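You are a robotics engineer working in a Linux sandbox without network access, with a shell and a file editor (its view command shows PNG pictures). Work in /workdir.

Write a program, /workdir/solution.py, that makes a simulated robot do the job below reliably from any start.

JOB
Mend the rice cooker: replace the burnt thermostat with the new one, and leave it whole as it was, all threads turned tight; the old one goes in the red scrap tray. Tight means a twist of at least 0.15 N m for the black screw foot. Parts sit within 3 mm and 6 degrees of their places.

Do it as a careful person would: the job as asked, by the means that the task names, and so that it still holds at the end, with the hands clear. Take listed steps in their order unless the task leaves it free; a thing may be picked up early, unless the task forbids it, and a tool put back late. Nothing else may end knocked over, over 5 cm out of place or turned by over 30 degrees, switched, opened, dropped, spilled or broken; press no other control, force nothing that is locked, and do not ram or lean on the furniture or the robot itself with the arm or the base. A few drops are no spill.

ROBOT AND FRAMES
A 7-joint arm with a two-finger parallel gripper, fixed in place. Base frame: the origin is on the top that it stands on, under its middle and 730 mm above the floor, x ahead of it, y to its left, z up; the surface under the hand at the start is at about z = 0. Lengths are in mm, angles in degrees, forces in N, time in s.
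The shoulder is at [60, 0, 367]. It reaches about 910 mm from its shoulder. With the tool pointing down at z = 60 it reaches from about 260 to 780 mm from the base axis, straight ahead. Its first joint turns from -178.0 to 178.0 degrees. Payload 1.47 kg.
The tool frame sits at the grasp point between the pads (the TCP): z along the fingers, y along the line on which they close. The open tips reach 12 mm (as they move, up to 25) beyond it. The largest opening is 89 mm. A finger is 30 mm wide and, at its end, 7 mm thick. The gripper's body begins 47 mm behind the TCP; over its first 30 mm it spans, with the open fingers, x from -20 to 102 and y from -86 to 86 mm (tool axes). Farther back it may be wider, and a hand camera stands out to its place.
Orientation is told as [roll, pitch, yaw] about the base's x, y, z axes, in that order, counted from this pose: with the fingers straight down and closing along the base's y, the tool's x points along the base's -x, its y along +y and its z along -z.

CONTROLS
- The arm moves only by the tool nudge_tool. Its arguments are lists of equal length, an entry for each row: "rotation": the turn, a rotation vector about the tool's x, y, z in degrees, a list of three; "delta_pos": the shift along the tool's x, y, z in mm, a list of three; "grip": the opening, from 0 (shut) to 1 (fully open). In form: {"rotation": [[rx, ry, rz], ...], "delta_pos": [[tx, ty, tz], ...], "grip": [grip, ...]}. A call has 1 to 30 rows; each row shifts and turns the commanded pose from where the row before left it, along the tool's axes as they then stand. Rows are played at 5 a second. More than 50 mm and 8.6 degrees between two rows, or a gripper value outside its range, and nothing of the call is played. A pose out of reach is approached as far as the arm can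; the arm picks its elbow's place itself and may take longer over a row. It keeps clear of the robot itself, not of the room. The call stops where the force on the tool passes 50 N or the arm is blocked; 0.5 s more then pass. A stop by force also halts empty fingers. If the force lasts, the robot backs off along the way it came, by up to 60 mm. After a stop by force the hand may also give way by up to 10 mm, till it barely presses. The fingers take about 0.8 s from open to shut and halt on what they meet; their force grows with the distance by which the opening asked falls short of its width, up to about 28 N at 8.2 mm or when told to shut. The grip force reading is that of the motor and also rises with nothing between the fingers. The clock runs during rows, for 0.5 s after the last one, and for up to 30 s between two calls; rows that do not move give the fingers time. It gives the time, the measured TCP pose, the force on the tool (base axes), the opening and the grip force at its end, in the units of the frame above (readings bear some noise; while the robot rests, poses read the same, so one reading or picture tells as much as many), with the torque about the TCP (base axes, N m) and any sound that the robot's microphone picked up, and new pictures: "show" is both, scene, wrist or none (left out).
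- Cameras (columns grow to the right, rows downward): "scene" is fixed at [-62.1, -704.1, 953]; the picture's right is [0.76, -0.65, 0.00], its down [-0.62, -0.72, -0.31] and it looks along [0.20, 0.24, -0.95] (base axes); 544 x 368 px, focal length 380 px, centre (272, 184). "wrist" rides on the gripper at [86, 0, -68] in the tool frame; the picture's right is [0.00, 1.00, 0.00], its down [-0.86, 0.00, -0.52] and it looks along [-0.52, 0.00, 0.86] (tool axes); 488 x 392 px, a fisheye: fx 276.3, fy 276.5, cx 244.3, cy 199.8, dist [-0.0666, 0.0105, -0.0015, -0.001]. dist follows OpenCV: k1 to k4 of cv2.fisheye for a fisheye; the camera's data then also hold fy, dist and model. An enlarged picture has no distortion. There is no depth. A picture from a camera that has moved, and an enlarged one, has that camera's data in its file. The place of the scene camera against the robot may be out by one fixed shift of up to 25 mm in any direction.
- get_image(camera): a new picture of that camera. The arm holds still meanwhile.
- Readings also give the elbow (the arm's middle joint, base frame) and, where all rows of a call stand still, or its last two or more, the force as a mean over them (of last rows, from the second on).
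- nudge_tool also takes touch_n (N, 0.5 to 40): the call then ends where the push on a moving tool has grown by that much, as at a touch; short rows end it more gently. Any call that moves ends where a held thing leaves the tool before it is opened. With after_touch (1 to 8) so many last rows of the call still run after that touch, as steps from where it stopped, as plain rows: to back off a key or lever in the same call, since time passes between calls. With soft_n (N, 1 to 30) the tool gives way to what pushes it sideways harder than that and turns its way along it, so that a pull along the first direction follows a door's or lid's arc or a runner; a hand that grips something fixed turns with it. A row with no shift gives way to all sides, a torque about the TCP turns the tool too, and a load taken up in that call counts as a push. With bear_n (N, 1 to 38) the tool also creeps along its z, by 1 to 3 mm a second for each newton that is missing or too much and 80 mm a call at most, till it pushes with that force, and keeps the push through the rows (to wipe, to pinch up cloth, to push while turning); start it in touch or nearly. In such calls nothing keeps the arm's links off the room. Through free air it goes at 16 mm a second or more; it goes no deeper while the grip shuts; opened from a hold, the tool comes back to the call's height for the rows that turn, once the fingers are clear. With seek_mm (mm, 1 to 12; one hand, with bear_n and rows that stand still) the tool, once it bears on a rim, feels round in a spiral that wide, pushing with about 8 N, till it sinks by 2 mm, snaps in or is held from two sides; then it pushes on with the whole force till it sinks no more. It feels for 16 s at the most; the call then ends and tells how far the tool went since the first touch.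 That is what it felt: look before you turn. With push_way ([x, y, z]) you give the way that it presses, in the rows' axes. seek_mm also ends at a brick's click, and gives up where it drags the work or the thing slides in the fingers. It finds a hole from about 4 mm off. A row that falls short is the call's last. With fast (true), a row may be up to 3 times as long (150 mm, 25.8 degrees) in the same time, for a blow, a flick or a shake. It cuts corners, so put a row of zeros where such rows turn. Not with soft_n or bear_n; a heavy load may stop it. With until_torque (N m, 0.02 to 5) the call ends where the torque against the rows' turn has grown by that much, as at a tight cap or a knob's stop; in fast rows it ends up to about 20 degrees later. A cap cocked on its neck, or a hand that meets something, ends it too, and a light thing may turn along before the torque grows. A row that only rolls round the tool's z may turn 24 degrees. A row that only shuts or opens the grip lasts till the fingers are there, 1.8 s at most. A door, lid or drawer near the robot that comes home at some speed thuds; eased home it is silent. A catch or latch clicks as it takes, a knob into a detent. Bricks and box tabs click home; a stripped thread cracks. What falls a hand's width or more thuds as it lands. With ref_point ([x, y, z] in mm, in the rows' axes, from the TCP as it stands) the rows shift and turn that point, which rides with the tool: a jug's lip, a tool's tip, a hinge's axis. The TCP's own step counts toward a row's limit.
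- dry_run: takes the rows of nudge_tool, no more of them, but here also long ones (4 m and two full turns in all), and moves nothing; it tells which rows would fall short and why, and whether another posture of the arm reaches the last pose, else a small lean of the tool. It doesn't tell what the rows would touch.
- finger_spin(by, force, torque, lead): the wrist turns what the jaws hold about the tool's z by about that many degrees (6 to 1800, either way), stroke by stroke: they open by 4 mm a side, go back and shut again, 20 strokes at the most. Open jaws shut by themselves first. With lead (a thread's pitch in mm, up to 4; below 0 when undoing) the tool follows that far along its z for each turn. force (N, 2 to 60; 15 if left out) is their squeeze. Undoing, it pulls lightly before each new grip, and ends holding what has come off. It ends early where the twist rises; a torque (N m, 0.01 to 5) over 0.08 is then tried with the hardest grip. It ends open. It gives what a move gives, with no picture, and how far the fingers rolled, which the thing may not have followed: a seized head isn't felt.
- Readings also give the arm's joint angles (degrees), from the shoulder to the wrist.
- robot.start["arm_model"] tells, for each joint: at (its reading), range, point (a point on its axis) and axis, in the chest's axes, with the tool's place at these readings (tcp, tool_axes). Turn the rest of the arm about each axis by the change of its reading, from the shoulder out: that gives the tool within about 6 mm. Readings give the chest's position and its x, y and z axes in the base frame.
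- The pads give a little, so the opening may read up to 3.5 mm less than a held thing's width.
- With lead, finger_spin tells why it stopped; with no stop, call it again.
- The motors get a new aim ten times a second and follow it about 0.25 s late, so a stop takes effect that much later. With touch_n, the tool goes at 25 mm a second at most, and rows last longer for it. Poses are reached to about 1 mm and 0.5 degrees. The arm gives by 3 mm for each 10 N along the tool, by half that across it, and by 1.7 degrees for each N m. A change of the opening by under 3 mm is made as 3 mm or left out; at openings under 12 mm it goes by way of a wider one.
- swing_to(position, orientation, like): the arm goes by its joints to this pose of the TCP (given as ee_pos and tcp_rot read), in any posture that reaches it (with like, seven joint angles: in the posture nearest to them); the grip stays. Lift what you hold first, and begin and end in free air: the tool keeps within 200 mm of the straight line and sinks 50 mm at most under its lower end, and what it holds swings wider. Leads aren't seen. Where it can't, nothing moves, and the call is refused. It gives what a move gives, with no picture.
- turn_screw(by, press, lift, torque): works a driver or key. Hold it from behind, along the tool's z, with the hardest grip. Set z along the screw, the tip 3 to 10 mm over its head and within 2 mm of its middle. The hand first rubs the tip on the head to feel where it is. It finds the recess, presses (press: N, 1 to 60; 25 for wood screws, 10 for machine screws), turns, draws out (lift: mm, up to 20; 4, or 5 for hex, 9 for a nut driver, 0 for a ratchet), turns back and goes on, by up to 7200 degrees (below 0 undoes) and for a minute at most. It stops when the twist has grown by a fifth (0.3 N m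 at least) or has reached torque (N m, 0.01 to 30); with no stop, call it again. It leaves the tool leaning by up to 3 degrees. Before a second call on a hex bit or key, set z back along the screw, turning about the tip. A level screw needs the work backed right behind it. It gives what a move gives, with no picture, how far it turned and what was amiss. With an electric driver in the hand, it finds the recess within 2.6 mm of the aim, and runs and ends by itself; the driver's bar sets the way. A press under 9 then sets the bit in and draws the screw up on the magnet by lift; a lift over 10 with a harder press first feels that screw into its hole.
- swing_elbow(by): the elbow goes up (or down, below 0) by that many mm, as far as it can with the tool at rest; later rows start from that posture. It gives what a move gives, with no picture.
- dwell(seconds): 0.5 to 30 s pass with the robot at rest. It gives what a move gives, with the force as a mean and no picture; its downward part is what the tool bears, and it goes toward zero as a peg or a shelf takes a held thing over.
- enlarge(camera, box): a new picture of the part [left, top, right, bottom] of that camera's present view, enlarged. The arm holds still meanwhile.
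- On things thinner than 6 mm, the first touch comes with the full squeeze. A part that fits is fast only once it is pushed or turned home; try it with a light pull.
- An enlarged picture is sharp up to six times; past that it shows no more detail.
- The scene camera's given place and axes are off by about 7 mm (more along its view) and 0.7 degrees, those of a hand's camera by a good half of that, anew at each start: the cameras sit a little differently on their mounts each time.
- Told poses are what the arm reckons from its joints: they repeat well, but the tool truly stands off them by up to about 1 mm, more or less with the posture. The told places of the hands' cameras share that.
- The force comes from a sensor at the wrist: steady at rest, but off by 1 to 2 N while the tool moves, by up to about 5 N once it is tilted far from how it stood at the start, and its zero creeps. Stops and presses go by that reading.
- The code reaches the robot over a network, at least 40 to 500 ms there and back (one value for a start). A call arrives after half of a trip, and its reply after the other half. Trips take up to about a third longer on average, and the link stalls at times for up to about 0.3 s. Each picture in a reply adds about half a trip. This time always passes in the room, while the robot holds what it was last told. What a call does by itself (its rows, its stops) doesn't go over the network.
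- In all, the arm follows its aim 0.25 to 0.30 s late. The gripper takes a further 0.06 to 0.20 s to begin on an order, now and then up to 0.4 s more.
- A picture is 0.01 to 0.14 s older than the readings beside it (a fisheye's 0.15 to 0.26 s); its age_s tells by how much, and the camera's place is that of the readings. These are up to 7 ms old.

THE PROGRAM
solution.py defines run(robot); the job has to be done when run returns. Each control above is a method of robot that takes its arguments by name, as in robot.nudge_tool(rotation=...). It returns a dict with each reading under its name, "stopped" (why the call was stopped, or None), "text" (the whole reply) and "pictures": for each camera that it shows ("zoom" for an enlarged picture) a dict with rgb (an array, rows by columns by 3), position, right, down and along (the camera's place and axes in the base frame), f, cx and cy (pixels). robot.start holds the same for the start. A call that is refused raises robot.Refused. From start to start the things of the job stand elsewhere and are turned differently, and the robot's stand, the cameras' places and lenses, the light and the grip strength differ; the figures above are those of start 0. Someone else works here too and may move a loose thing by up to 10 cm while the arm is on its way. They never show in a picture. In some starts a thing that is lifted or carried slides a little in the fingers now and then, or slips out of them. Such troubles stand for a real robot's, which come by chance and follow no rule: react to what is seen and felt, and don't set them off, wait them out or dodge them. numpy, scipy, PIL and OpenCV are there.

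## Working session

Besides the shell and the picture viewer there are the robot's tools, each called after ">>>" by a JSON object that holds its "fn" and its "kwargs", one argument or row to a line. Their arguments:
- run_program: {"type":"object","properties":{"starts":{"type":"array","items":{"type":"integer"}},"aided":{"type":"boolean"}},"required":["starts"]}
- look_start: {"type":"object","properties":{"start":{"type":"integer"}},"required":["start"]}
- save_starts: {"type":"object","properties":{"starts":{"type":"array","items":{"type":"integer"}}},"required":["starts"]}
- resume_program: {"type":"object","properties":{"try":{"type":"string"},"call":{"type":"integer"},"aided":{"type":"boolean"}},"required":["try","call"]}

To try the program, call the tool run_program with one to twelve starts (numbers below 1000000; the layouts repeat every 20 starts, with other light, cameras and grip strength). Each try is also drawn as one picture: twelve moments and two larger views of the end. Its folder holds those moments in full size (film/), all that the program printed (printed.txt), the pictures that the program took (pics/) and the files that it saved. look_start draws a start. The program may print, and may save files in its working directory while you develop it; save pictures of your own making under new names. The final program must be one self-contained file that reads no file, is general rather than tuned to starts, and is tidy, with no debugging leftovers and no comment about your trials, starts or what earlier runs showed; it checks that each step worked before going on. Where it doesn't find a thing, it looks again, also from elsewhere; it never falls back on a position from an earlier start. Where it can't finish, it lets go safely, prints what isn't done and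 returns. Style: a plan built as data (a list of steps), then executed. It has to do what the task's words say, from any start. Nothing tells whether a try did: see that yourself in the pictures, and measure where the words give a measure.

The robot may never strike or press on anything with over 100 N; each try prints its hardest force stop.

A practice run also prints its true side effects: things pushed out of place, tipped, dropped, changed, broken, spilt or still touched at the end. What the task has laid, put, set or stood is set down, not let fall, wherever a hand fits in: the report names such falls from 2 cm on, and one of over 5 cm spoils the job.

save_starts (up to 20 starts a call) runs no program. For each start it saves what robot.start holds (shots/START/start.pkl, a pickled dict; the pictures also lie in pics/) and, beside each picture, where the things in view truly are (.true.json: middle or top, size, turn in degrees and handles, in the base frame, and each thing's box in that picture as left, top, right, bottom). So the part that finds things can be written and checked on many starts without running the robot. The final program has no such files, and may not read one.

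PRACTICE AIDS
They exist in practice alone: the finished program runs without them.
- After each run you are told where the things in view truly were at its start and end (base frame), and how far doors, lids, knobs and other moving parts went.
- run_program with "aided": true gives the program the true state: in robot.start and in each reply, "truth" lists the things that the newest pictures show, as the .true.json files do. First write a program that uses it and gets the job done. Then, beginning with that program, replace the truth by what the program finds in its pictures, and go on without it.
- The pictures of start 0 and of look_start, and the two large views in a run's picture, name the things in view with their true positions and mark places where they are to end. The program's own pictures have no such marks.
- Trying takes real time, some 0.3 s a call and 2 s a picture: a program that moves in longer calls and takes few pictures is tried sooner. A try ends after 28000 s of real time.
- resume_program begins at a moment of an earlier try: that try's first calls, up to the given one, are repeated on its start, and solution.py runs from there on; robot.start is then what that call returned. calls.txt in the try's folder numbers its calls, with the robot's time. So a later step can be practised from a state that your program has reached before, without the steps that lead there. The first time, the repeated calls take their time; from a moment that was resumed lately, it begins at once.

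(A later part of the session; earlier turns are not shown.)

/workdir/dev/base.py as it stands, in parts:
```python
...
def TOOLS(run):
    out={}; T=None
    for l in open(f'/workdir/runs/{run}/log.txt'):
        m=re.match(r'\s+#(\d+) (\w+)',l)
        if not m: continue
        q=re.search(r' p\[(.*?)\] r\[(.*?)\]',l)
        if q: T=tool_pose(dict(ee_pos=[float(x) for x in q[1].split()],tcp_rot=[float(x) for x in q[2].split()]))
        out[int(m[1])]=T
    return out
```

```bash
cd /workdir && grep -B2 -H "held thing left" runs/01[2-9]_*/log.txt | grep -E "nudge" | sed -E 's/runs\///; s/\/log.txt//; s/F\[[^]]*\] Tz[^ ]* //; s/j3.*j7 -?[0-9]+//' | cut -c1-170; echo; grep -H "HOLD" runs/01[49]_*/log.txt | awk '{for(i=1;i<=NF;i++) if($i=="change"){z=$(i+3); gsub(/\]/,"",z); x=$(i+1); gsub(/\[/,"",x); if (z>1.5||z<-1.5||x>1.5||x<-1.5) print}}' | sed -E 's/runs\///; s/\/log.txt//' | cut -c1-200
```

```text
012_start0:   #81 nudge n1 t129 p[278.0 -381.1 162.9] r[0.2 -0.1 -18.1] w21.3 g0.2   stopped in row 1: the held thing left the tool; the commande 
012_start0:   #167 nudge n1 t270 p[186.9 -329.4 162.7] r[0.3 0.2 -29.8] w14.8 g0.1   stopped in row 1: the held thing left the tool; the commande 
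012_start0-   #467 nudge n5 t688 p[86.4 -630.1 34.2] r[-0.2 -0.2 160.5] w50.7 g0.1  {'touch_n': 3.0}  
012_start0-   #468 nudge n1 t689 p[86.4 -630.1 34.4] r[-0.2 -0.2 160.5] w39.5 g28.0    
012_start0:   #469 nudge n4 t691 p[86.9 -629.7 182.4] r[0.0 -0.1 160.5] w27.6 g0.0   stopped in row 4: the held thing left the tool; the commande 
012_start11-   #90 nudge n1 t162 p[607.9 271.9 155.1] r[0.0 -0.4 -30.1] w37.5 g0.0    
012_start11-   #91 nudge n11 t165 p[607.6 272.7 158.6] r[-0.1 -0.3 68.0] w37.5 g0.1    
012_start11:   #92 nudge n1 t167 p[607.2 273.1 161.8] r[0.1 0.0 68.3] w15.3 g0.1   stopped in row 1: the held thing left the tool; the commande 
012_start11-   #184 nudge n12 t326 p[533.9 199.0 156.8] r[0.2 -0.2 71.3] w37.5 g0.0    
012_start11-   #185 nudge n1 t327 p[534.1 199.0 156.8] r[0.5 -0.1 71.4] w26.1 g25.9    
012_start11:   #186 nudge n12 t331 p[535.0 201.0 161.9] r[0.4 0.2 -38.5] w15.6 g0.2   stopped in row 12: the held thing left the tool; the command 
012_start15:   #86 nudge n1 t158 p[429.6 326.4 162.1] r[-0.5 0.0 116.9] w14.0 g0.0   stopped in row 1: the held thing left the tool; the commande 
012_start15:   #179 nudge n1 t337 p[378.7 237.4 163.1] r[0.2 -0.1 122.3] w16.8 g1.5   stopped in row 1: the held thing left the tool; the commande 
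012_start15-   #279 nudge n1 t520 p[482.7 237.1 156.6] r[0.3 -0.7 -46.8] w37.5 g0.1    
012_start15-   #280 nudge n11 t523 p[482.9 237.8 159.3] r[-0.3 0.2 52.3] w37.5 g0.0    
012_start15:   #281 nudge n1 t525 p[482.7 237.9 162.0] r[-0.2 0.1 52.6] w15.2 g0.2   stopped in row 1: the held thing left the tool; the commande 
012_start2:   #163 nudge n1 t257 p[237.0 -177.9 162.5] r[-0.4 0.0 15.0] w11.8 g0.0   stopped in row 1: the held thing left the tool; the commande 
012_start2:   #247 nudge n1 t382 p[237.4 -282.3 162.2] r[0.0 0.2 -14.5] w12.9 g0.1   stopped in row 1: the held thing left the tool; the commande 
014_start100-   #212 nudge n1 t360 p[187.3 -432.3 184.6] r[0.1 -0.1 -133.2] w28.0 g28.0    
014_start100:   #213 nudge n16 t364 p[137.4 -540.2 180.6] r[0.0 -0.2 123.4] w15.1 g0.0   stopped in row 14: the held thing left the tool; the command heard: thud
014_start100:   #325 nudge n4 t509 p[178.7 -776.5 186.0] r[-0.1 24.5 90.4] w27.7 g0.1   stopped in row 4: the held thing left the tool; the commande 
014_start102-   #219 nudge n1 t395 p[236.3 -281.5 183.2] r[0.1 -0.1 -92.8] w27.4 g27.9    
014_start102-   #220 nudge n28 t402 p[77.7 -291.0 180.6] r[0.0 -0.1 49.8] w27.4 g28.1    
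014_start102:   #221 nudge n5 t404 p[77.9 -289.6 63.1] r[0.0 -0.1 50.0] w15.5 g0.1   stopped in row 5: the held thing left the tool; the commande 
014_start102-   #582 nudge n1 t977 p[93.8 -276.2 28.1] r[-0.1 -0.1 20.1] w28.1 g28.4    
014_start102-   #583 nudge n4 t979 p[93.4 -276.7 180.3] r[-0.1 -0.1 20.1] w28.1 g28.3    
014_start102:   #584 nudge n30 t981 p[134.3 -278.7 180.1] r[0.3 0.2 88.2] w15.5 g0.1   stopped in row 9: the held thing left the tool; the commande heard: thud
014_start105-   #397 nudge n4 t629 p[-32.6 -280.8 48.6] r[0.0 0.0 50.1] w56.0 g0.2  {'touch_n': 3.0}  
014_start105-   #398 nudge n1 t630 p[-32.6 -280.9 48.8] r[0.0 0.1 50.1] w39.6 g27.3    
014_start105:   #399 nudge n4 t632 p[-32.6 -280.7 186.1] r[-0.2 0.1 50.1] w28.0 g0.0   stopped in row 4: the held thing left the tool; the commande 
014_start106-   #511 nudge n1 t816 p[185.8 -568.8 28.1] r[0.0 -0.2 -159.9] w26.8 g28.1    
014_start106-   #512 nudge n4 t818 p[185.9 -568.6 180.7] r[0.1 0.1 -159.9] w26.8 g27.6    
014_start106:   #513 nudge n8 t819 p[207.5 -466.8 180.4] r[0.1 -0.2 -134.5] w15.6 g0.0   stopped in row 4: the held thing left the tool; the commande heard: thud
014_start109-   #78 nudge n1 t133 p[327.4 -330.6 183.3] r[0.1 0.0 -89.8] w28.1 g27.8    
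014_start109:   #79 nudge n6 t136 p[296.5 -528.8 179.4] r[0.3 0.1 -123.7] w15.8 g0.2   stopped in row 6: the held thing left the tool; the commande heard: thud
014_start109:   #80 nudge n4 t136 p[296.5 -528.8 179.4] r[0.3 0.1 -123.7] w15.8 g0.1   stopped in row 1: the held thing left the tool; the commande 
019_start122-   #260 nudge n1 t419 p[266.3 -230.2 181.0] r[-0.2 -0.2 90.6] w18.1 g27.7    
019_start122-   #261 nudge n8 t421 p[377.4 -519.9 179.2] r[0.0 -0.1 59.9] w18.1 g27.4    
019_start122:   #262 nudge n5 t422 p[378.1 -519.9 66.4] r[-0.2 0.0 60.0] w6.7 g0.1   stopped in row 3: the held thing left the tool; the commande heard: thud

014_start100:  HOLD foot #80 share 0.85 hold [-0.10 -0.31 27.16] change [0.54 -0.31 -0.73] rot [-0.1 0.5 0.0] world [56.87 -501.59 34.94] yaw 99.8 lean 0.4 TRUE [57.0, -501.0, 45.0] z0 35.0 yaw 119.0 
014_start100:  HOLD shell #239 share 0.89 hold [-0.83 -0.21 49.26] change [-0.47 -0.21 0.02] rot [-0.1 0.0 0.0] world [-32.46 -380.77 35.44] yaw -29.8 lean 0.5 TRUE [-33.0, -380.0, 54.0] z0 35.0 yaw -
014_start100:  HOLD spring #282 share 0.83 hold [0.03 -0.27 25.94] change [0.07 -0.27 -0.49] rot [-0.1 0.2 -0.0] world [67.76 -579.90 34.46] yaw 79.8 lean 1.0 TRUE [67.0, -579.0, 39.0] z0 33.0 yaw -10
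014_start100:  HOLD burnt #302 share 0.80 hold [0.10 -0.03 33.45] change [0.03 -0.03 -0.75] rot [0.2 0.6 0.0] world [243.56 -496.86 156.65] yaw 104.4 lean 1.1 TRUE [243.0, -495.0, 170.0] z0 156.0 yaw 
014_start100:  HOLD new #353 share 0.94 hold [-6.92 0.05 33.13] change [-0.03 0.05 -0.17] rot [-0.0 1.0 0.0] world [-13.11 -541.16 35.07] yaw 30.0 lean 1.3 TRUE [-13.0, -540.0, 49.0] z0 35.0 yaw -60.0
014_start100:  HOLD new #396 share 0.90 hold [0.15 -0.14 34.03] change [0.16 -0.14 -0.07] rot [0.3 0.5 -0.1] world [217.70 -381.03 92.67] yaw -89.9 lean 0.7 TRUE [218.0, -380.0, 106.0] z0 93.0 yaw -18
014_start100:  HOLD bridge #449 share 0.78 hold [0.15 0.40 27.47] change [0.39 0.40 -0.13] rot [0.1 -2.0 0.2] world [217.10 -381.00 129.73] yaw 89.7 lean 2.2 TRUE [217.0, -380.0, 134.0] z0 130.0 yaw -
014_start100:  HOLD shell #488 share 0.93 hold [0.50 0.03 48.96] change [-0.11 0.03 -0.04] rot [-0.0 0.2 0.1] world [219.67 -380.05 123.84] yaw -0.2 lean 0.4 TRUE [219.0, -380.0, 142.0] z0 123.0 yaw -
014_start100:  HOLD foot #513 share 0.79 hold [0.46 0.21 27.05] change [0.03 0.21 -0.45] rot [-0.0 0.4 0.0] world [278.26 -381.31 145.25] yaw -75.0 lean 0.7 TRUE [278.0, -381.0, 154.0] z0 145.0 yaw -5
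014_start100:  HOLD foot #584 share 0.80 hold [-0.12 0.25 28.29] change [0.13 0.29 -0.14] rot [0.1 0.3 0.0] world [188.52 -329.05 121.71] yaw -35.3 lean 0.5 TRUE [188.0, -329.0, 131.0] z0 121.0 yaw 66
014_start100:  HOLD foot #646 share 0.86 hold [-0.22 0.10 27.88] change [0.02 0.10 -0.32] rot [0.0 0.5 -0.0] world [188.23 -433.55 145.62] yaw -10.4 lean 0.2 TRUE [188.0, -434.0, 155.0] z0 145.0 yaw -
014_start100:  HOLD foot #653 share 0.85 hold [-0.20 0.14 27.67] change [0.02 0.05 -0.21] rot [-0.1 0.2 0.0] world [188.01 -433.03 121.63] yaw -10.4 lean 0.5 TRUE [187.0, -433.0, 131.0] z0 121.0 yaw -
014_start101:  HOLD spring #303 share 0.87 hold [-0.88 0.11 29.22] change [-0.37 0.11 2.43] rot [0.1 1.3 -0.0] world [540.14 28.03 33.18] yaw 130.0 lean 0.9 TRUE [540.0, 27.0, 41.0] z0 35.0 yaw -50.0 
014_start101:  HOLD burnt #323 share 0.62 hold [0.18 0.14 33.51] change [0.11 0.14 -0.48] rot [0.0 0.4 0.2] world [707.24 114.20 157.19] yaw -165.2 lean 0.7 TRUE [706.0, 113.0, 170.0] z0 156.0 yaw 15.
014_start101:  HOLD new #351 share 0.80 hold [0.31 0.09 32.96] change [0.26 0.09 -0.84] rot [-0.0 -0.1 0.1] world [479.94 217.26 94.34] yaw 0.5 lean 0.3 TRUE [480.0, 216.0, 107.0] z0 94.0 yaw 0.0 tilt
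014_start101:  HOLD spring #377 share 0.90 hold [0.42 -0.34 27.28] change [0.33 -0.34 -0.72] rot [-0.2 -1.8 -0.0] world [481.13 217.74 116.02] yaw -179.9 lean 1.8 TRUE [481.0, 216.0, 121.0] z0 115.0 y
014_start101:  HOLD bridge #402 share 0.76 hold [-0.01 0.13 26.85] change [0.07 0.13 -0.14] rot [0.0 -1.0 -0.2] world [480.69 218.32 129.55] yaw -179.4 lean 1.1 TRUE [480.0, 217.0, 134.0] z0 129.0 yaw
014_start101:  HOLD shell #437 share 0.89 hold [-0.34 -0.02 49.89] change [-0.52 -0.02 -0.21] rot [0.0 0.1 0.1] world [480.57 217.78 123.51] yaw 90.2 lean 0.4 TRUE [481.0, 217.0, 142.0] z0 122.0 yaw 0
014_start101:  HOLD foot #463 share 0.78 hold [0.51 -0.28 27.03] change [0.17 -0.28 -0.67] rot [0.0 0.7 0.0] world [480.56 277.86 145.57] yaw 65.1 lean 0.6 TRUE [481.0, 277.0, 154.0] z0 144.0 yaw -106
014_start101:  HOLD foot #470 share 0.75 hold [0.65 -0.15 26.81] change [0.14 0.13 -0.22] rot [0.0 0.2 -0.0] world [480.81 278.02 121.80] yaw 65.1 lean 1.5 TRUE [481.0, 277.0, 130.0] z0 120.0 yaw -107
014_start101:  HOLD foot #533 share 0.83 hold [0.10 -0.05 27.07] change [0.30 -0.05 -0.13] rot [0.0 0.3 -0.0] world [429.33 188.18 144.83] yaw 150.1 lean 0.4 TRUE [429.0, 187.0, 153.0] z0 144.0 yaw -4
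014_start101:  HOLD foot #540 share 0.75 hold [0.26 -0.07 26.88] change [0.16 -0.02 -0.20] rot [0.0 0.1 0.0] world [430.32 189.30 123.22] yaw 150.1 lean 0.9 TRUE [430.0, 188.0, 132.0] z0 122.0 yaw -48
014_start101:  HOLD foot #603 share 0.77 hold [0.26 -0.32 27.75] change [0.27 -0.32 -0.05] rot [-0.1 0.2 -0.0] world [531.47 187.76 145.25] yaw -174.9 lean 0.6 TRUE [531.0, 187.0, 154.0] z0 144.0 yaw 
014_start101:  HOLD foot #609 share 0.75 hold [0.59 -0.12 27.56] change [0.33 0.19 -0.20] rot [0.1 -0.1 -0.0] world [533.38 189.06 122.85] yaw -174.9 lean 0.7 TRUE [533.0, 188.0, 131.0] z0 122.0 yaw 5
014_start102:  HOLD foot #83 share 0.91 hold [0.47 -0.16 26.99] change [0.44 -0.16 -0.35] rot [-0.2 0.3 -0.0] world [267.07 -428.74 36.51] yaw -129.9 lean 0.5 TRUE [267.0, -429.0, 46.0] z0 36.0 yaw -2
014_start102:  HOLD foot #156 share 0.87 hold [0.21 -0.17 27.22] change [0.32 -0.17 -0.09] rot [-0.1 0.3 0.0] world [346.09 -418.65 35.28] yaw -110.2 lean 0.5 TRUE [346.0, -419.0, 45.0] z0 35.0 yaw 72
014_start102:  HOLD shell #247 share 0.92 hold [-0.20 -0.64 50.03] change [-0.14 -0.64 0.09] rot [-0.0 0.0 -0.1] world [118.09 -430.61 36.27] yaw -40.0 lean 0.1 TRUE [118.0, -430.0, 54.0] z0 35.0 yaw 
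014_start102:  HOLD spring #287 share 0.85 hold [-0.22 -0.16 26.42] change [0.01 -0.16 -0.37] rot [0.2 -1.0 -0.0] world [306.03 -489.75 36.38] yaw 69.7 lean 1.4 TRUE [306.0, -490.0, 42.0] z0 36.0 yaw 
014_start102:  HOLD burnt #305 share 0.73 hold [0.15 -0.33 36.20] change [0.36 -0.33 3.12] rot [-0.1 0.2 0.3] world [260.84 -473.40 153.40] yaw 74.5 lean 0.1 TRUE [261.0, -473.0, 167.0] z0 153.0 yaw -
014_start102:  HOLD spring #361 share 0.77 hold [-0.29 0.27 29.07] change [0.05 0.27 1.97] rot [0.0 -0.3 0.0] world [266.81 -230.79 112.83] yaw 89.6 lean 0.8 TRUE [267.0, -232.0, 121.0] z0 115.0 yaw -
014_start102:  HOLD shell #423 share 0.94 hold [0.01 -0.06 48.36] change [0.30 -0.06 -0.34] rot [-0.0 0.0 0.1] world [266.40 -229.75 123.84] yaw -0.4 lean 0.2 TRUE [266.0, -230.0, 142.0] z0 123.0 yaw 
014_start102:  HOLD foot #449 share 0.85 hold [0.66 -0.33 26.91] change [0.24 -0.33 -0.08] rot [-0.2 0.3 -0.0] world [327.77 -229.88 145.19] yaw 69.1 lean 0.6 TRUE [328.0, -230.0, 155.0] z0 145.0 yaw 
014_start102:  HOLD foot #524 share 0.82 hold [0.52 -0.13 26.96] change [0.37 -0.09 -0.20] rot [-0.1 0.1 0.0] world [237.17 -178.56 120.34] yaw 79.5 lean 0.4 TRUE [237.0, -179.0, 130.0] z0 120.0 yaw -
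014_start103:  HOLD foot #88 share 0.88 hold [-0.12 -0.05 27.23] change [-0.05 -0.05 -0.04] rot [-0.0 0.9 0.0] world [492.54 -314.32 34.28] yaw 139.8 lean 0.5 TRUE [492.0, -314.0, 44.0] z0 34.0 yaw -3
014_start103:  HOLD foot #224 share 0.92 hold [0.13 -0.10 26.68] change [0.31 -0.10 -0.72] rot [-0.0 0.1 -0.0] world [552.75 -364.83 36.02] yaw -80.2 lean 0.7 TRUE [553.0, -365.0, 45.0] z0 36.0 yaw 12
014_start103:  HOLD bridge #265 share 0.81 hold [0.07 -0.34 26.34] change [0.42 -0.34 -0.14] rot [0.0 -0.8 0.6] world [463.04 -435.76 34.86] yaw 89.5 lean 1.0 TRUE [463.0, -435.0, 40.0] z0 35.0 yaw -9
014_start103:  HOLD spring #284 share 0.83 hold [0.61 -0.37 26.08] change [0.44 -0.37 -0.31] rot [0.2 -1.0 0.0] world [482.89 85.64 35.62] yaw -130.4 lean 1.5 TRUE [483.0, 85.0, 41.0] z0 34.0 yaw 49.0
014_start103:  HOLD burnt #302 share 0.72 hold [-0.23 0.04 32.96] change [0.19 0.04 -0.29] rot [-0.0 0.7 0.2] world [627.27 -177.04 156.34] yaw 134.6 lean 0.7 TRUE [627.0, -177.0, 170.0] z0 156.0 yaw 
014_start103:  HOLD spring #355 share 0.90 hold [-0.83 -0.35 30.16] change [-0.12 -0.35 1.96] rot [0.3 0.5 0.0] world [493.06 -113.64 112.95] yaw 135.3 lean 0.3 TRUE [494.0, -115.0, 121.0] z0 115.0 ya
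014_start103:  HOLD bridge #382 share 0.86 hold [0.38 0.09 26.94] change [-0.18 0.09 -0.36] rot [0.1 -0.7 -0.4] world [493.87 -115.83 128.76] yaw 135.5 lean 0.8 TRUE [493.0, -115.0, 133.0] z0 128.0 ya
014_start103:  HOLD shell #414 share 0.98 hold [0.97 -0.12 49.25] change [0.93 -0.12 -0.05] rot [0.1 0.1 0.1] world [493.47 -115.19 125.04] yaw 45.3 lean 0.1 TRUE [493.0, -115.0, 143.0] z0 125.0 yaw -
014_start103:  HOLD foot #507 share 0.82 hold [0.49 0.08 26.82] change [0.14 0.08 -0.38] rot [0.0 0.5 -0.0] world [435.58 -98.41 144.98] yaw 49.6 lean 0.4 TRUE [436.0, -99.0, 154.0] z0 145.0 yaw 100.0
014_start103:  HOLD foot #571 share 0.80 hold [0.85 -0.05 27.35] change [0.27 -0.05 -0.25] rot [-0.0 0.4 -0.0] world [508.75 -172.12 145.15] yaw 120.4 lean 0.4 TRUE [509.0, -172.0, 155.0] z0 145.0 yaw
014_start104:  HOLD foot #82 share 0.88 hold [0.44 -0.20 29.90] change [0.49 -0.20 2.06] rot [0.0 0.3 -0.0] world [107.44 -450.86 32.90] yaw 90.5 lean 0.2 TRUE [108.0, -451.0, 42.0] z0 33.0 yaw 121.0 
014_start104:  HOLD foot #146 share 0.81 hold [0.57 -0.02 27.19] change [0.39 -0.02 -0.45] rot [0.1 0.2 0.0] world [426.86 -209.56 35.11] yaw -110.5 lean 0.3 TRUE [427.0, -210.0, 45.0] z0 35.0 yaw -11
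014_start104:  HOLD shell #228 share 0.91 hold [-0.36 -0.17 49.55] change [-0.10 -0.17 0.15] rot [-0.0 0.0 0.1] world [17.05 -329.00 34.66] yaw -40.1 lean 0.3 TRUE [17.0, -329.0, 53.0] z0 34.0 yaw -13
014_start104:  HOLD spring #271 share 0.92 hold [0.57 -0.31 25.68] change [0.49 -0.31 -1.22] rot [-0.2 -2.8 -0.0] world [487.12 -169.51 36.92] yaw -150.1 lean 2.7 TRUE [487.0, -170.0, 41.0] z0 35.0 ya
014_start104:  HOLD new #315 share 0.90 hold [0.22 -0.06 33.64] change [0.14 -0.06 -0.66] rot [-0.0 0.2 -0.1] world [266.95 -328.85 93.46] yaw 0.2 lean 0.0 TRUE [267.0, -329.0, 107.0] z0 93.0 yaw -90.
014_start104:  HOLD spring #342 share 0.93 hold [0.66 -0.33 26.50] change [0.40 -0.33 -0.50] rot [-0.1 -1.5 -0.0] world [266.31 -330.21 114.80] yaw 90.5 lean 1.4 TRUE [266.0, -331.0, 121.0] z0 114.0 y
014_start104:  HOLD bridge #367 share 0.79 hold [0.10 0.05 27.84] change [0.02 0.05 -0.16] rot [0.0 -0.9 -0.1] world [266.80 -329.60 129.36] yaw 90.3 lean 0.8 TRUE [267.0, -330.0, 134.0] z0 129.0 yaw 
014_start104:  HOLD shell #400 share 0.92 hold [0.79 0.27 49.15] change [-0.04 0.27 -0.34] rot [-0.1 -0.0 -0.0] world [267.22 -329.51 124.45] yaw 0.1 lean 0.4 TRUE [268.0, -330.0, 143.0] z0 123.0 yaw 
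014_start104:  HOLD foot #425 share 0.81 hold [0.95 -0.39 26.96] change [0.38 -0.39 -0.34] rot [-0.0 0.3 -0.0] world [325.71 -330.39 144.53] yaw -69.6 lean 0.4 TRUE [326.0, -331.0, 154.0] z0 144.0 yaw
< truncated lines 93-204 >
...rt115:  HOLD foot #164 share 0.94 hold [0.24 0.12 30.15] change [0.48 0.12 2.80] rot [0.0 -0.1 -0.0] world [310.67 116.27 32.55] yaw -39.8 lean 0.0 TRUE [311.0, 116.0, 43.0] z0 33.0 yaw -156.0 
019_start115:  HOLD foot #238 share 0.88 hold [0.45 -0.16 27.31] change [0.35 -0.16 -0.23] rot [-0.0 0.4 0.0] world [579.54 37.72 35.29] yaw -49.6 lean 0.4 TRUE [580.0, 38.0, 45.0] z0 35.0 yaw -131.0 
019_start115:  HOLD shell #257 share 0.95 hold [0.41 0.13 49.09] change [-0.11 0.13 -0.18] rot [-0.1 -0.0 -0.1] world [428.91 37.70 35.11] yaw 99.9 lean 0.2 TRUE [429.0, 38.0, 53.0] z0 34.0 yaw 10.0 t
019_start115:  HOLD spring #298 share 0.90 hold [0.41 0.08 26.47] change [0.42 0.08 -0.58] rot [0.2 -1.3 -0.0] world [610.19 207.55 35.63] yaw -99.9 lean 2.0 TRUE [610.0, 208.0, 41.0] z0 34.0 yaw 80.0
019_start115:  HOLD new #345 share 0.82 hold [-0.26 -0.14 33.91] change [0.23 -0.14 -0.08] rot [-0.1 0.1 -0.1] world [429.96 266.97 91.58] yaw -90.0 lean 0.0 TRUE [430.0, 267.0, 105.0] z0 91.0 yaw 0.0
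019_start115:  HOLD spring #372 share 0.88 hold [-0.14 -0.49 27.94] change [0.17 -0.49 -0.06] rot [-0.2 -0.8 0.0] world [428.92 267.27 114.96] yaw -179.9 lean 0.7 TRUE [430.0, 267.0, 121.0] z0 115.0 y
019_start115:  HOLD shell #427 share 0.87 hold [0.54 0.15 48.99] change [0.23 0.15 -0.01] rot [0.1 0.0 -0.1] world [429.87 266.67 123.11] yaw 89.9 lean 0.2 TRUE [430.0, 267.0, 141.0] z0 123.0 yaw 0.0 
019_start115:  HOLD foot #454 share 0.75 hold [-0.72 0.08 27.45] change [0.18 0.08 -0.05] rot [0.0 0.4 -0.0] world [429.87 327.05 143.35] yaw 5.3 lean 0.3 TRUE [430.0, 327.0, 153.0] z0 143.0 yaw -154.
019_start115:  HOLD foot #581 share 0.83 hold [0.25 0.10 27.18] change [0.51 0.10 -0.22] rot [0.0 0.5 0.0] world [480.87 237.51 145.22] yaw 174.6 lean 0.2 TRUE [481.0, 238.0, 155.0] z0 145.0 yaw 93.0 
019_start116:  HOLD foot #216 share 0.83 hold [0.34 0.07 27.09] change [0.35 0.07 -0.49] rot [-0.0 0.3 0.0] world [228.35 -559.16 35.41] yaw -110.1 lean 0.3 TRUE [228.0, -560.0, 45.0] z0 35.0 yaw -7.0
019_start116:  HOLD shell #236 share 0.85 hold [0.31 -0.45 49.16] change [-0.13 -0.45 -0.16] rot [-0.3 -0.1 -0.1] world [18.71 -390.98 36.14] yaw -49.9 lean 0.3 TRUE [18.0, -391.0, 55.0] z0 35.0 yaw -
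019_start116:  HOLD bridge #259 share 0.75 hold [-0.59 -0.11 26.80] change [-0.09 -0.11 1.05] rot [-0.2 -1.0 -0.4] world [327.43 -579.91 34.60] yaw 50.6 lean 1.4 TRUE [327.0, -580.0, 40.0] z0 35.0 yaw
019_start116:  HOLD spring #278 share 0.79 hold [0.04 0.17 26.19] change [0.02 0.17 -0.31] rot [0.1 -0.1 0.0] world [336.84 -470.47 35.31] yaw 90.1 lean 0.7 TRUE [336.0, -471.0, 41.0] z0 35.0 yaw -89.
019_start116:  HOLD spring #349 share 0.79 hold [0.02 0.26 29.82] change [-0.09 0.26 2.02] rot [0.0 0.1 -0.0] world [218.68 -279.26 112.88] yaw 89.0 lean 0.4 TRUE [219.0, -280.0, 121.0] z0 115.0 yaw -
019_start116:  HOLD shell #407 share 0.89 hold [0.41 -0.17 49.69] change [-0.10 -0.17 0.29] rot [-0.1 0.2 -0.1] world [216.95 -279.04 124.51] yaw -0.5 lean 0.0 TRUE [217.0, -279.0, 144.0] z0 125.0 yaw
019_start116:  HOLD foot #431 share 0.78 hold [-0.71 -0.06 28.46] change [0.07 -0.06 -0.05] rot [-0.1 0.4 -0.0] world [277.27 -280.36 145.64] yaw -81.1 lean 0.7 TRUE [277.0, -281.0, 155.0] z0 145.0 ya
019_start116:  HOLD foot #497 share 0.84 hold [0.10 -0.15 27.05] change [0.06 -0.15 -0.15] rot [-0.2 0.4 -0.0] world [186.82 -228.43 145.25] yaw -85.4 lean 0.5 TRUE [187.0, -229.0, 155.0] z0 145.0 yaw
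019_start116:  HOLD foot #564 share 0.80 hold [0.06 -0.04 28.29] change [0.32 -0.04 -0.21] rot [-0.1 0.1 0.0] world [186.17 -331.73 145.81] yaw -35.3 lean 0.1 TRUE [186.0, -332.0, 155.0] z0 146.0 yaw 
019_start116:  HOLD foot #571 share 0.79 hold [0.07 -0.22 28.06] change [0.00 -0.17 -0.23] rot [-0.2 0.6 -0.0] world [187.61 -332.98 121.04] yaw -35.8 lean 0.6 TRUE [187.0, -333.0, 130.0] z0 121.0 yaw
019_start117:  HOLD foot #232 share 0.90 hold [-0.05 -0.16 27.13] change [0.18 -0.16 -0.01] rot [0.0 0.6 0.0] world [78.10 -519.56 34.47] yaw -129.9 lean 0.6 TRUE [78.0, -520.0, 44.0] z0 34.0 yaw 87.0
019_start117:  HOLD spring #311 share 0.82 hold [-0.92 -0.01 26.96] change [-0.32 -0.01 0.42] rot [-0.3 0.9 0.0] world [168.24 -609.23 34.24] yaw 30.3 lean 1.2 TRUE [168.0, -609.0, 40.0] z0 34.0 yaw -
019_start117:  HOLD new #358 share 0.91 hold [1.06 -0.12 33.92] change [0.31 -0.12 -0.08] rot [-0.0 0.4 0.0] world [267.86 -381.08 92.78] yaw 89.8 lean 0.7 TRUE [268.0, -380.0, 106.0] z0 93.0 yaw -90.
019_start117:  HOLD spring #386 share 0.79 hold [0.75 -0.26 27.13] change [0.10 -0.26 -0.27] rot [-0.1 -0.2 -0.0] world [267.49 -380.51 114.27] yaw 90.2 lean 0.5 TRUE [267.0, -381.0, 121.0] z0 114.0 y
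019_start117:  HOLD bridge #413 share 0.78 hold [0.39 -0.46 28.32] change [-0.04 -0.32 0.13] rot [0.1 -0.3 -0.1] world [266.28 -380.27 102.68] yaw 90.2 lean 1.0 TRUE [267.0, -381.0, 108.0] z0 103.0 ya
019_start118:  HOLD foot #158 share 0.82 hold [0.60 0.26 27.15] change [0.12 0.26 -0.60] rot [0.0 0.8 -0.0] world [267.89 -429.89 34.15] yaw -129.9 lean 0.9 TRUE [267.0, -430.0, 43.0] z0 34.0 yaw 55.0
019_start118:  HOLD bridge #265 share 0.81 hold [0.83 0.02 28.53] change [0.42 0.02 3.04] rot [-0.1 -1.0 -0.6] world [-12.72 -341.16 32.18] yaw 100.9 lean 1.0 TRUE [-13.0, -341.0, 37.0] z0 33.0 yaw -8
019_start118:  HOLD spring #283 share 0.84 hold [-0.33 -0.58 26.70] change [-0.20 -0.58 0.18] rot [-0.2 1.0 0.0] world [147.27 -469.94 34.90] yaw 20.1 lean 1.4 TRUE [147.0, -470.0, 41.0] z0 35.0 yaw -
019_start118:  HOLD burnt #301 share 0.73 hold [-0.36 -0.01 33.77] change [0.07 -0.01 -0.36] rot [-0.2 0.4 0.1] world [255.06 -488.52 156.02] yaw 74.6 lean 0.9 TRUE [255.0, -488.0, 169.0] z0 156.0 yaw
019_start118:  HOLD spring #357 share 0.89 hold [0.27 -0.20 27.35] change [0.41 -0.20 -0.25] rot [0.0 -1.1 0.0] world [267.90 -231.72 115.25] yaw 90.4 lean 1.2 TRUE [268.0, -233.0, 122.0] z0 115.0 yaw
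019_start119:  HOLD foot #232 share 0.90 hold [0.31 -0.10 28.33] change [0.34 -0.10 -0.04] rot [-0.0 0.0 -0.0] world [562.92 4.30 34.77] yaw -69.9 lean 0.2 TRUE [563.0, 4.0, 44.0] z0 35.0 yaw 113.0 ti
019_start119:  HOLD spring #294 share 0.81 hold [-0.12 0.19 27.42] change [-0.11 0.19 -0.32] rot [-0.0 0.6 -0.0] world [603.79 -345.26 35.58] yaw 70.3 lean 1.0 TRUE [604.0, -345.0, 41.0] z0 35.0 yaw -
019_start119:  HOLD burnt #313 share 0.83 hold [0.80 -0.17 33.84] change [0.18 -0.17 -0.04] rot [-0.0 0.3 -0.3] world [496.57 -328.89 155.97] yaw 105.2 lean 0.5 TRUE [496.0, -328.0, 170.0] z0 156.0 ya
019_start119:  HOLD new #359 share 0.75 hold [0.18 -0.09 33.78] change [0.18 -0.09 -0.22] rot [0.1 0.2 0.1] world [494.21 -185.70 92.82] yaw 45.4 lean 0.3 TRUE [494.0, -185.0, 106.0] z0 93.0 yaw -153.
019_start119:  HOLD spring #384 share 0.85 hold [0.52 -0.31 27.09] change [0.34 -0.31 -0.71] rot [-0.1 -1.9 -0.0] world [493.62 -185.93 115.31] yaw 135.9 lean 2.1 TRUE [493.0, -186.0, 121.0] z0 115.0 
019_start119:  HOLD bridge #407 share 0.81 hold [-0.32 -0.19 27.77] change [0.12 -0.19 -0.13] rot [0.2 -0.7 -0.8] world [493.50 -186.44 128.83] yaw 136.7 lean 0.5 TRUE [493.0, -186.0, 133.0] z0 129.0 
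019_start119:  HOLD shell #440 share 0.96 hold [0.01 -0.15 48.74] change [0.24 -0.15 -0.56] rot [0.0 -0.1 0.0] world [493.83 -187.33 124.56] yaw 45.7 lean 0.3 TRUE [494.0, -187.0, 143.0] z0 123.0 yaw 
019_start119:  HOLD foot #529 share 0.90 hold [0.22 -0.41 27.54] change [0.34 -0.41 -0.16] rot [-0.2 0.3 -0.0] world [436.76 -170.16 145.46] yaw -18.9 lean 0.3 TRUE [437.0, -170.0, 155.0] z0 146.0 yaw
019_start119:  HOLD foot #598 share 0.84 hold [0.47 -0.25 26.56] change [0.07 -0.25 -0.44] rot [-0.1 0.4 0.0] world [508.09 -244.03 144.54] yaw -24.2 lean 0.5 TRUE [508.0, -244.0, 154.0] z0 144.0 yaw 
019_start120:  HOLD foot #80 share 0.84 hold [0.26 0.06 26.98] change [0.38 0.06 -0.60] rot [-0.0 0.6 -0.0] world [376.97 -258.66 35.22] yaw -99.8 lean 0.3 TRUE [377.0, -259.0, 45.0] z0 35.0 yaw -77.0
019_start120:  HOLD foot #220 share 0.90 hold [-0.19 -0.09 27.20] change [0.03 -0.09 -0.54] rot [-0.0 0.5 -0.0] world [147.62 -569.37 34.60] yaw -119.9 lean 0.1 TRUE [147.0, -570.0, 44.0] z0 34.0 yaw 
019_start120:  HOLD shell #240 share 0.90 hold [-0.33 -0.28 48.79] change [-0.25 -0.28 -0.08] rot [-0.1 0.1 -0.0] world [18.22 -489.87 35.51] yaw -19.8 lean 0.3 TRUE [17.0, -490.0, 54.0] z0 35.0 yaw -
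019_start120:  HOLD spring #279 share 0.79 hold [1.01 -0.03 26.15] change [-0.04 -0.03 -0.53] rot [0.0 -0.7 -0.0] world [7.37 -349.20 35.54] yaw 70.3 lean 0.6 TRUE [7.0, -349.0, 41.0] z0 35.0 yaw -109
019_start120:  HOLD new #326 share 0.90 hold [-10.57 -0.29 34.29] change [-0.47 -0.29 0.69] rot [0.1 0.1 0.1] world [87.75 -630.45 34.58] yaw 40.3 lean 0.3 TRUE [86.0, -631.0, 49.0] z0 36.0 yaw -49.0 
019_start120:  HOLD new #346 share 0.90 hold [0.22 -0.18 33.93] change [0.19 -0.18 -0.47] rot [-0.2 0.5 -0.0] world [218.36 -382.12 93.67] yaw -0.4 lean 0.3 TRUE [218.0, -382.0, 107.0] z0 93.0 yaw -90
019_start120:  HOLD spring #374 share 0.85 hold [0.37 -0.49 27.31] change [0.43 -0.49 -0.49] rot [-0.1 -0.7 -0.0] world [217.16 -380.51 114.99] yaw 89.5 lean 0.6 TRUE [216.0, -381.0, 121.0] z0 114.0 y
019_start120:  HOLD shell #432 share 0.89 hold [0.61 -0.20 47.71] change [0.32 -0.20 -0.89] rot [-0.0 -0.0 -0.0] world [217.89 -379.63 123.99] yaw -0.5 lean 0.1 TRUE [217.0, -380.0, 142.0] z0 123.0 ya
019_start120:  HOLD foot #456 share 0.79 hold [-0.16 -0.07 27.26] change [0.07 -0.07 -0.64] rot [0.1 0.5 0.0] world [276.36 -380.25 145.04] yaw -35.7 lean 0.4 TRUE [276.0, -381.0, 154.0] z0 144.0 yaw 
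019_start120:  HOLD foot #525 share 0.81 hold [0.26 -0.26 27.62] change [0.28 -0.26 -0.18] rot [-0.1 0.4 0.0] world [186.77 -327.96 145.38] yaw -75.6 lean 0.7 TRUE [187.0, -329.0, 155.0] z0 145.0 yaw 
019_start120:  HOLD foot #589 share 0.83 hold [0.34 -0.27 26.43] change [-0.16 -0.27 -0.97] rot [0.1 0.5 -0.0] world [187.31 -430.97 145.48] yaw 39.3 lean 0.9 TRUE [187.0, -432.0, 154.0] z0 145.0 yaw 
019_start121:  HOLD foot #161 share 0.80 hold [-0.48 -0.46 27.47] change [-0.22 -0.46 0.60] rot [-0.1 0.2 0.0] world [670.59 147.51 33.63] yaw -30.0 lean 0.7 TRUE [671.0, 147.0, 42.0] z0 33.0 yaw -78.
019_start121:  HOLD foot #227 share 0.86 hold [0.71 -0.14 27.36] change [0.14 -0.14 -0.32] rot [-0.1 0.4 0.0] world [439.69 17.51 35.05] yaw -40.2 lean 0.2 TRUE [440.0, 17.0, 44.0] z0 34.0 yaw 30.0 ti
019_start121:  HOLD shell #246 share 0.94 hold [-0.43 -0.09 48.99] change [-0.19 -0.09 -0.28] rot [0.0 -0.1 -0.0] world [589.63 16.90 35.11] yaw 109.7 lean 0.0 TRUE [589.0, 17.0, 54.0] z0 35.0 yaw 20.
019_start121:  HOLD spring #287 share 0.88 hold [0.65 -0.03 26.82] change [0.32 -0.03 -0.58] rot [-0.2 -1.5 -0.0] world [669.98 216.04 36.18] yaw -140.3 lean 1.4 TRUE [670.0, 215.0, 41.0] z0 34.0 yaw 
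019_start121:  HOLD new #333 share 0.87 hold [-0.30 -0.30 34.39] change [0.32 -0.30 -0.41] rot [-0.1 0.2 -0.0] world [481.30 218.40 92.81] yaw -90.2 lean 0.3 TRUE [481.0, 218.0, 106.0] z0 93.0 yaw -90
019_start121:  HOLD spring #360 share 0.75 hold [-0.48 -0.16 27.56] change [-0.19 -0.16 -0.04] rot [-0.0 1.0 0.0] world [480.05 217.04 113.84] yaw 179.5 lean 1.3 TRUE [474.0, 215.0, 120.0] z0 114.0 ya
019_start121:  HOLD spring #366 share 0.77 hold [-0.66 -0.22 28.12] change [-0.18 -0.06 0.55] rot [0.2 2.3 0.0] world [480.28 216.95 90.29] yaw 179.4 lean 3.2 TRUE [475.0, 214.0, 97.0] z0 91.0 yaw -3.
019_start121:  HOLD shell #422 share 0.91 hold [0.92 -0.02 48.39] change [0.24 -0.02 -0.42] rot [-0.1 -0.1 -0.1] world [481.13 217.81 124.12] yaw 89.5 lean 0.4 TRUE [481.0, 217.0, 143.0] z0 123.0 yaw 
019_start121:  HOLD foot #449 share 0.81 hold [0.22 -0.28 27.59] change [0.18 -0.28 -0.11] rot [-0.0 0.2 0.0] world [480.71 277.04 145.01] yaw 14.3 lean 0.3 TRUE [481.0, 277.0, 154.0] z0 145.0 yaw -58
019_start121:  HOLD foot #454 share 0.75 hold [0.27 -0.35 27.08] change [0.05 -0.07 -0.52] rot [-0.1 0.1 0.0] world [480.05 277.58 121.02] yaw 14.3 lean 0.4 TRUE [481.0, 278.0, 130.0] z0 121.0 yaw -58
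019_start121:  HOLD foot #512 share 0.81 hold [0.08 -0.39 26.71] change [0.26 -0.39 -0.39] rot [-0.1 0.3 0.0] world [427.34 186.52 145.09] yaw 39.2 lean 0.5 TRUE [428.0, 186.0, 154.0] z0 145.0 yaw -9.
019_start121:  HOLD foot #593 share 0.80 hold [0.83 -0.33 26.93] change [-0.13 -0.33 -0.67] rot [-0.1 0.3 0.0] world [531.57 186.90 146.87] yaw 54.4 lean 0.8 TRUE [532.0, 187.0, 156.0] z0 146.0 yaw 11
019_start122:  HOLD foot #222 share 0.92 hold [-0.08 -0.02 26.78] change [0.08 -0.02 -0.98] rot [0.2 -0.5 0.0] world [415.90 -90.61 36.02] yaw -140.1 lean 0.4 TRUE [415.0, -91.0, 45.0] z0 35.0 yaw -40
019_start122:  HOLD shell #241 share 0.92 hold [-0.75 0.00 48.75] change [-0.07 0.00 -0.13] rot [0.0 0.2 0.0] world [158.33 -430.12 36.35] yaw -30.0 lean 0.1 TRUE [159.0, -430.0, 55.0] z0 36.0 yaw -12
019_start122:  HOLD spring #308 share 0.88 hold [-0.02 0.09 27.67] change [-0.16 0.09 0.01] rot [0.1 -0.4 -0.0] world [296.81 -470.03 35.73] yaw 90.0 lean 0.5 TRUE [297.0, -470.0, 41.0] z0 35.0 yaw -9
019_start122:  HOLD burnt #326 share 0.73 hold [-0.40 0.22 32.15] change [0.18 0.22 -0.54] rot [-0.2 -0.0 -0.0] world [249.76 -537.77 157.55] yaw 74.9 lean 0.1 TRUE [250.0, -538.0, 171.0] z0 158.0 yaw
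019_start122:  HOLD spring #380 share 0.95 hold [-0.22 -0.40 27.39] change [0.31 -0.40 -0.51] rot [-0.1 -1.4 -0.0] world [267.57 -231.14 114.91] yaw 90.4 lean 1.2 TRUE [267.0, -231.0, 121.0] z0 114.0 
019_start123:  HOLD foot #230 share 0.90 hold [0.59 0.02 29.94] change [0.29 0.02 1.88] rot [0.1 0.2 0.0] world [553.71 -364.69 33.37] yaw -79.8 lean 0.4 TRUE [553.0, -365.0, 43.0] z0 34.0 yaw 159.0 t
019_start123:  HOLD spring #290 share 0.88 hold [-0.89 -0.27 28.97] change [-0.55 -0.27 2.72] rot [0.3 1.0 -0.0] world [313.61 -74.44 32.13] yaw -139.9 lean 0.8 TRUE [314.0, -74.0, 41.0] z0 34.0 yaw 4
019_start123:  HOLD new #336 share 0.83 hold [-0.09 -0.35 34.68] change [0.42 -0.35 -0.12] rot [0.2 0.2 0.1] world [493.16 -115.10 93.22] yaw 45.0 lean 0.3 TRUE [493.0, -115.0, 107.0] z0 93.0 yaw 45.0
019_start123:  HOLD spring #362 share 0.90 hold [0.70 -0.29 26.67] change [0.38 -0.29 -0.53] rot [0.0 -0.8 -0.0] world [493.77 -114.41 115.04] yaw 135.4 lean 0.6 TRUE [493.0, -115.0, 121.0] z0 114.0 y
019_start123:  HOLD shell #421 share 0.92 hold [-0.32 -0.23 48.90] change [0.02 -0.23 -0.80] rot [-0.0 -0.1 -0.0] world [493.32 -115.06 124.20] yaw 45.5 lean 0.2 TRUE [493.0, -115.0, 142.0] z0 123.0 y
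019_start123:  HOLD foot #448 share 0.75 hold [0.89 -0.01 27.38] change [0.58 -0.01 -0.02] rot [-0.0 0.3 -0.0] world [535.49 -72.28 146.02] yaw 135.3 lean 0.7 TRUE [536.0, -72.0, 156.0] z0 146.0 yaw 4
019_start123:  HOLD foot #522 share 0.84 hold [0.72 0.12 28.24] change [0.19 0.12 -0.26] rot [-0.0 0.4 -0.0] world [436.65 -99.90 145.17] yaw 95.0 lean 0.7 TRUE [437.0, -100.0, 155.0] z0 145.0 yaw -11
019_start123:  HOLD foot #597 share 0.77 hold [-0.19 -0.08 27.94] change [0.13 -0.06 -0.59] rot [0.0 0.2 0.0] world [509.13 -172.72 120.46] yaw 130.7 lean 0.1 TRUE [509.0, -173.0, 130.0] z0 120.0 yaw 
```

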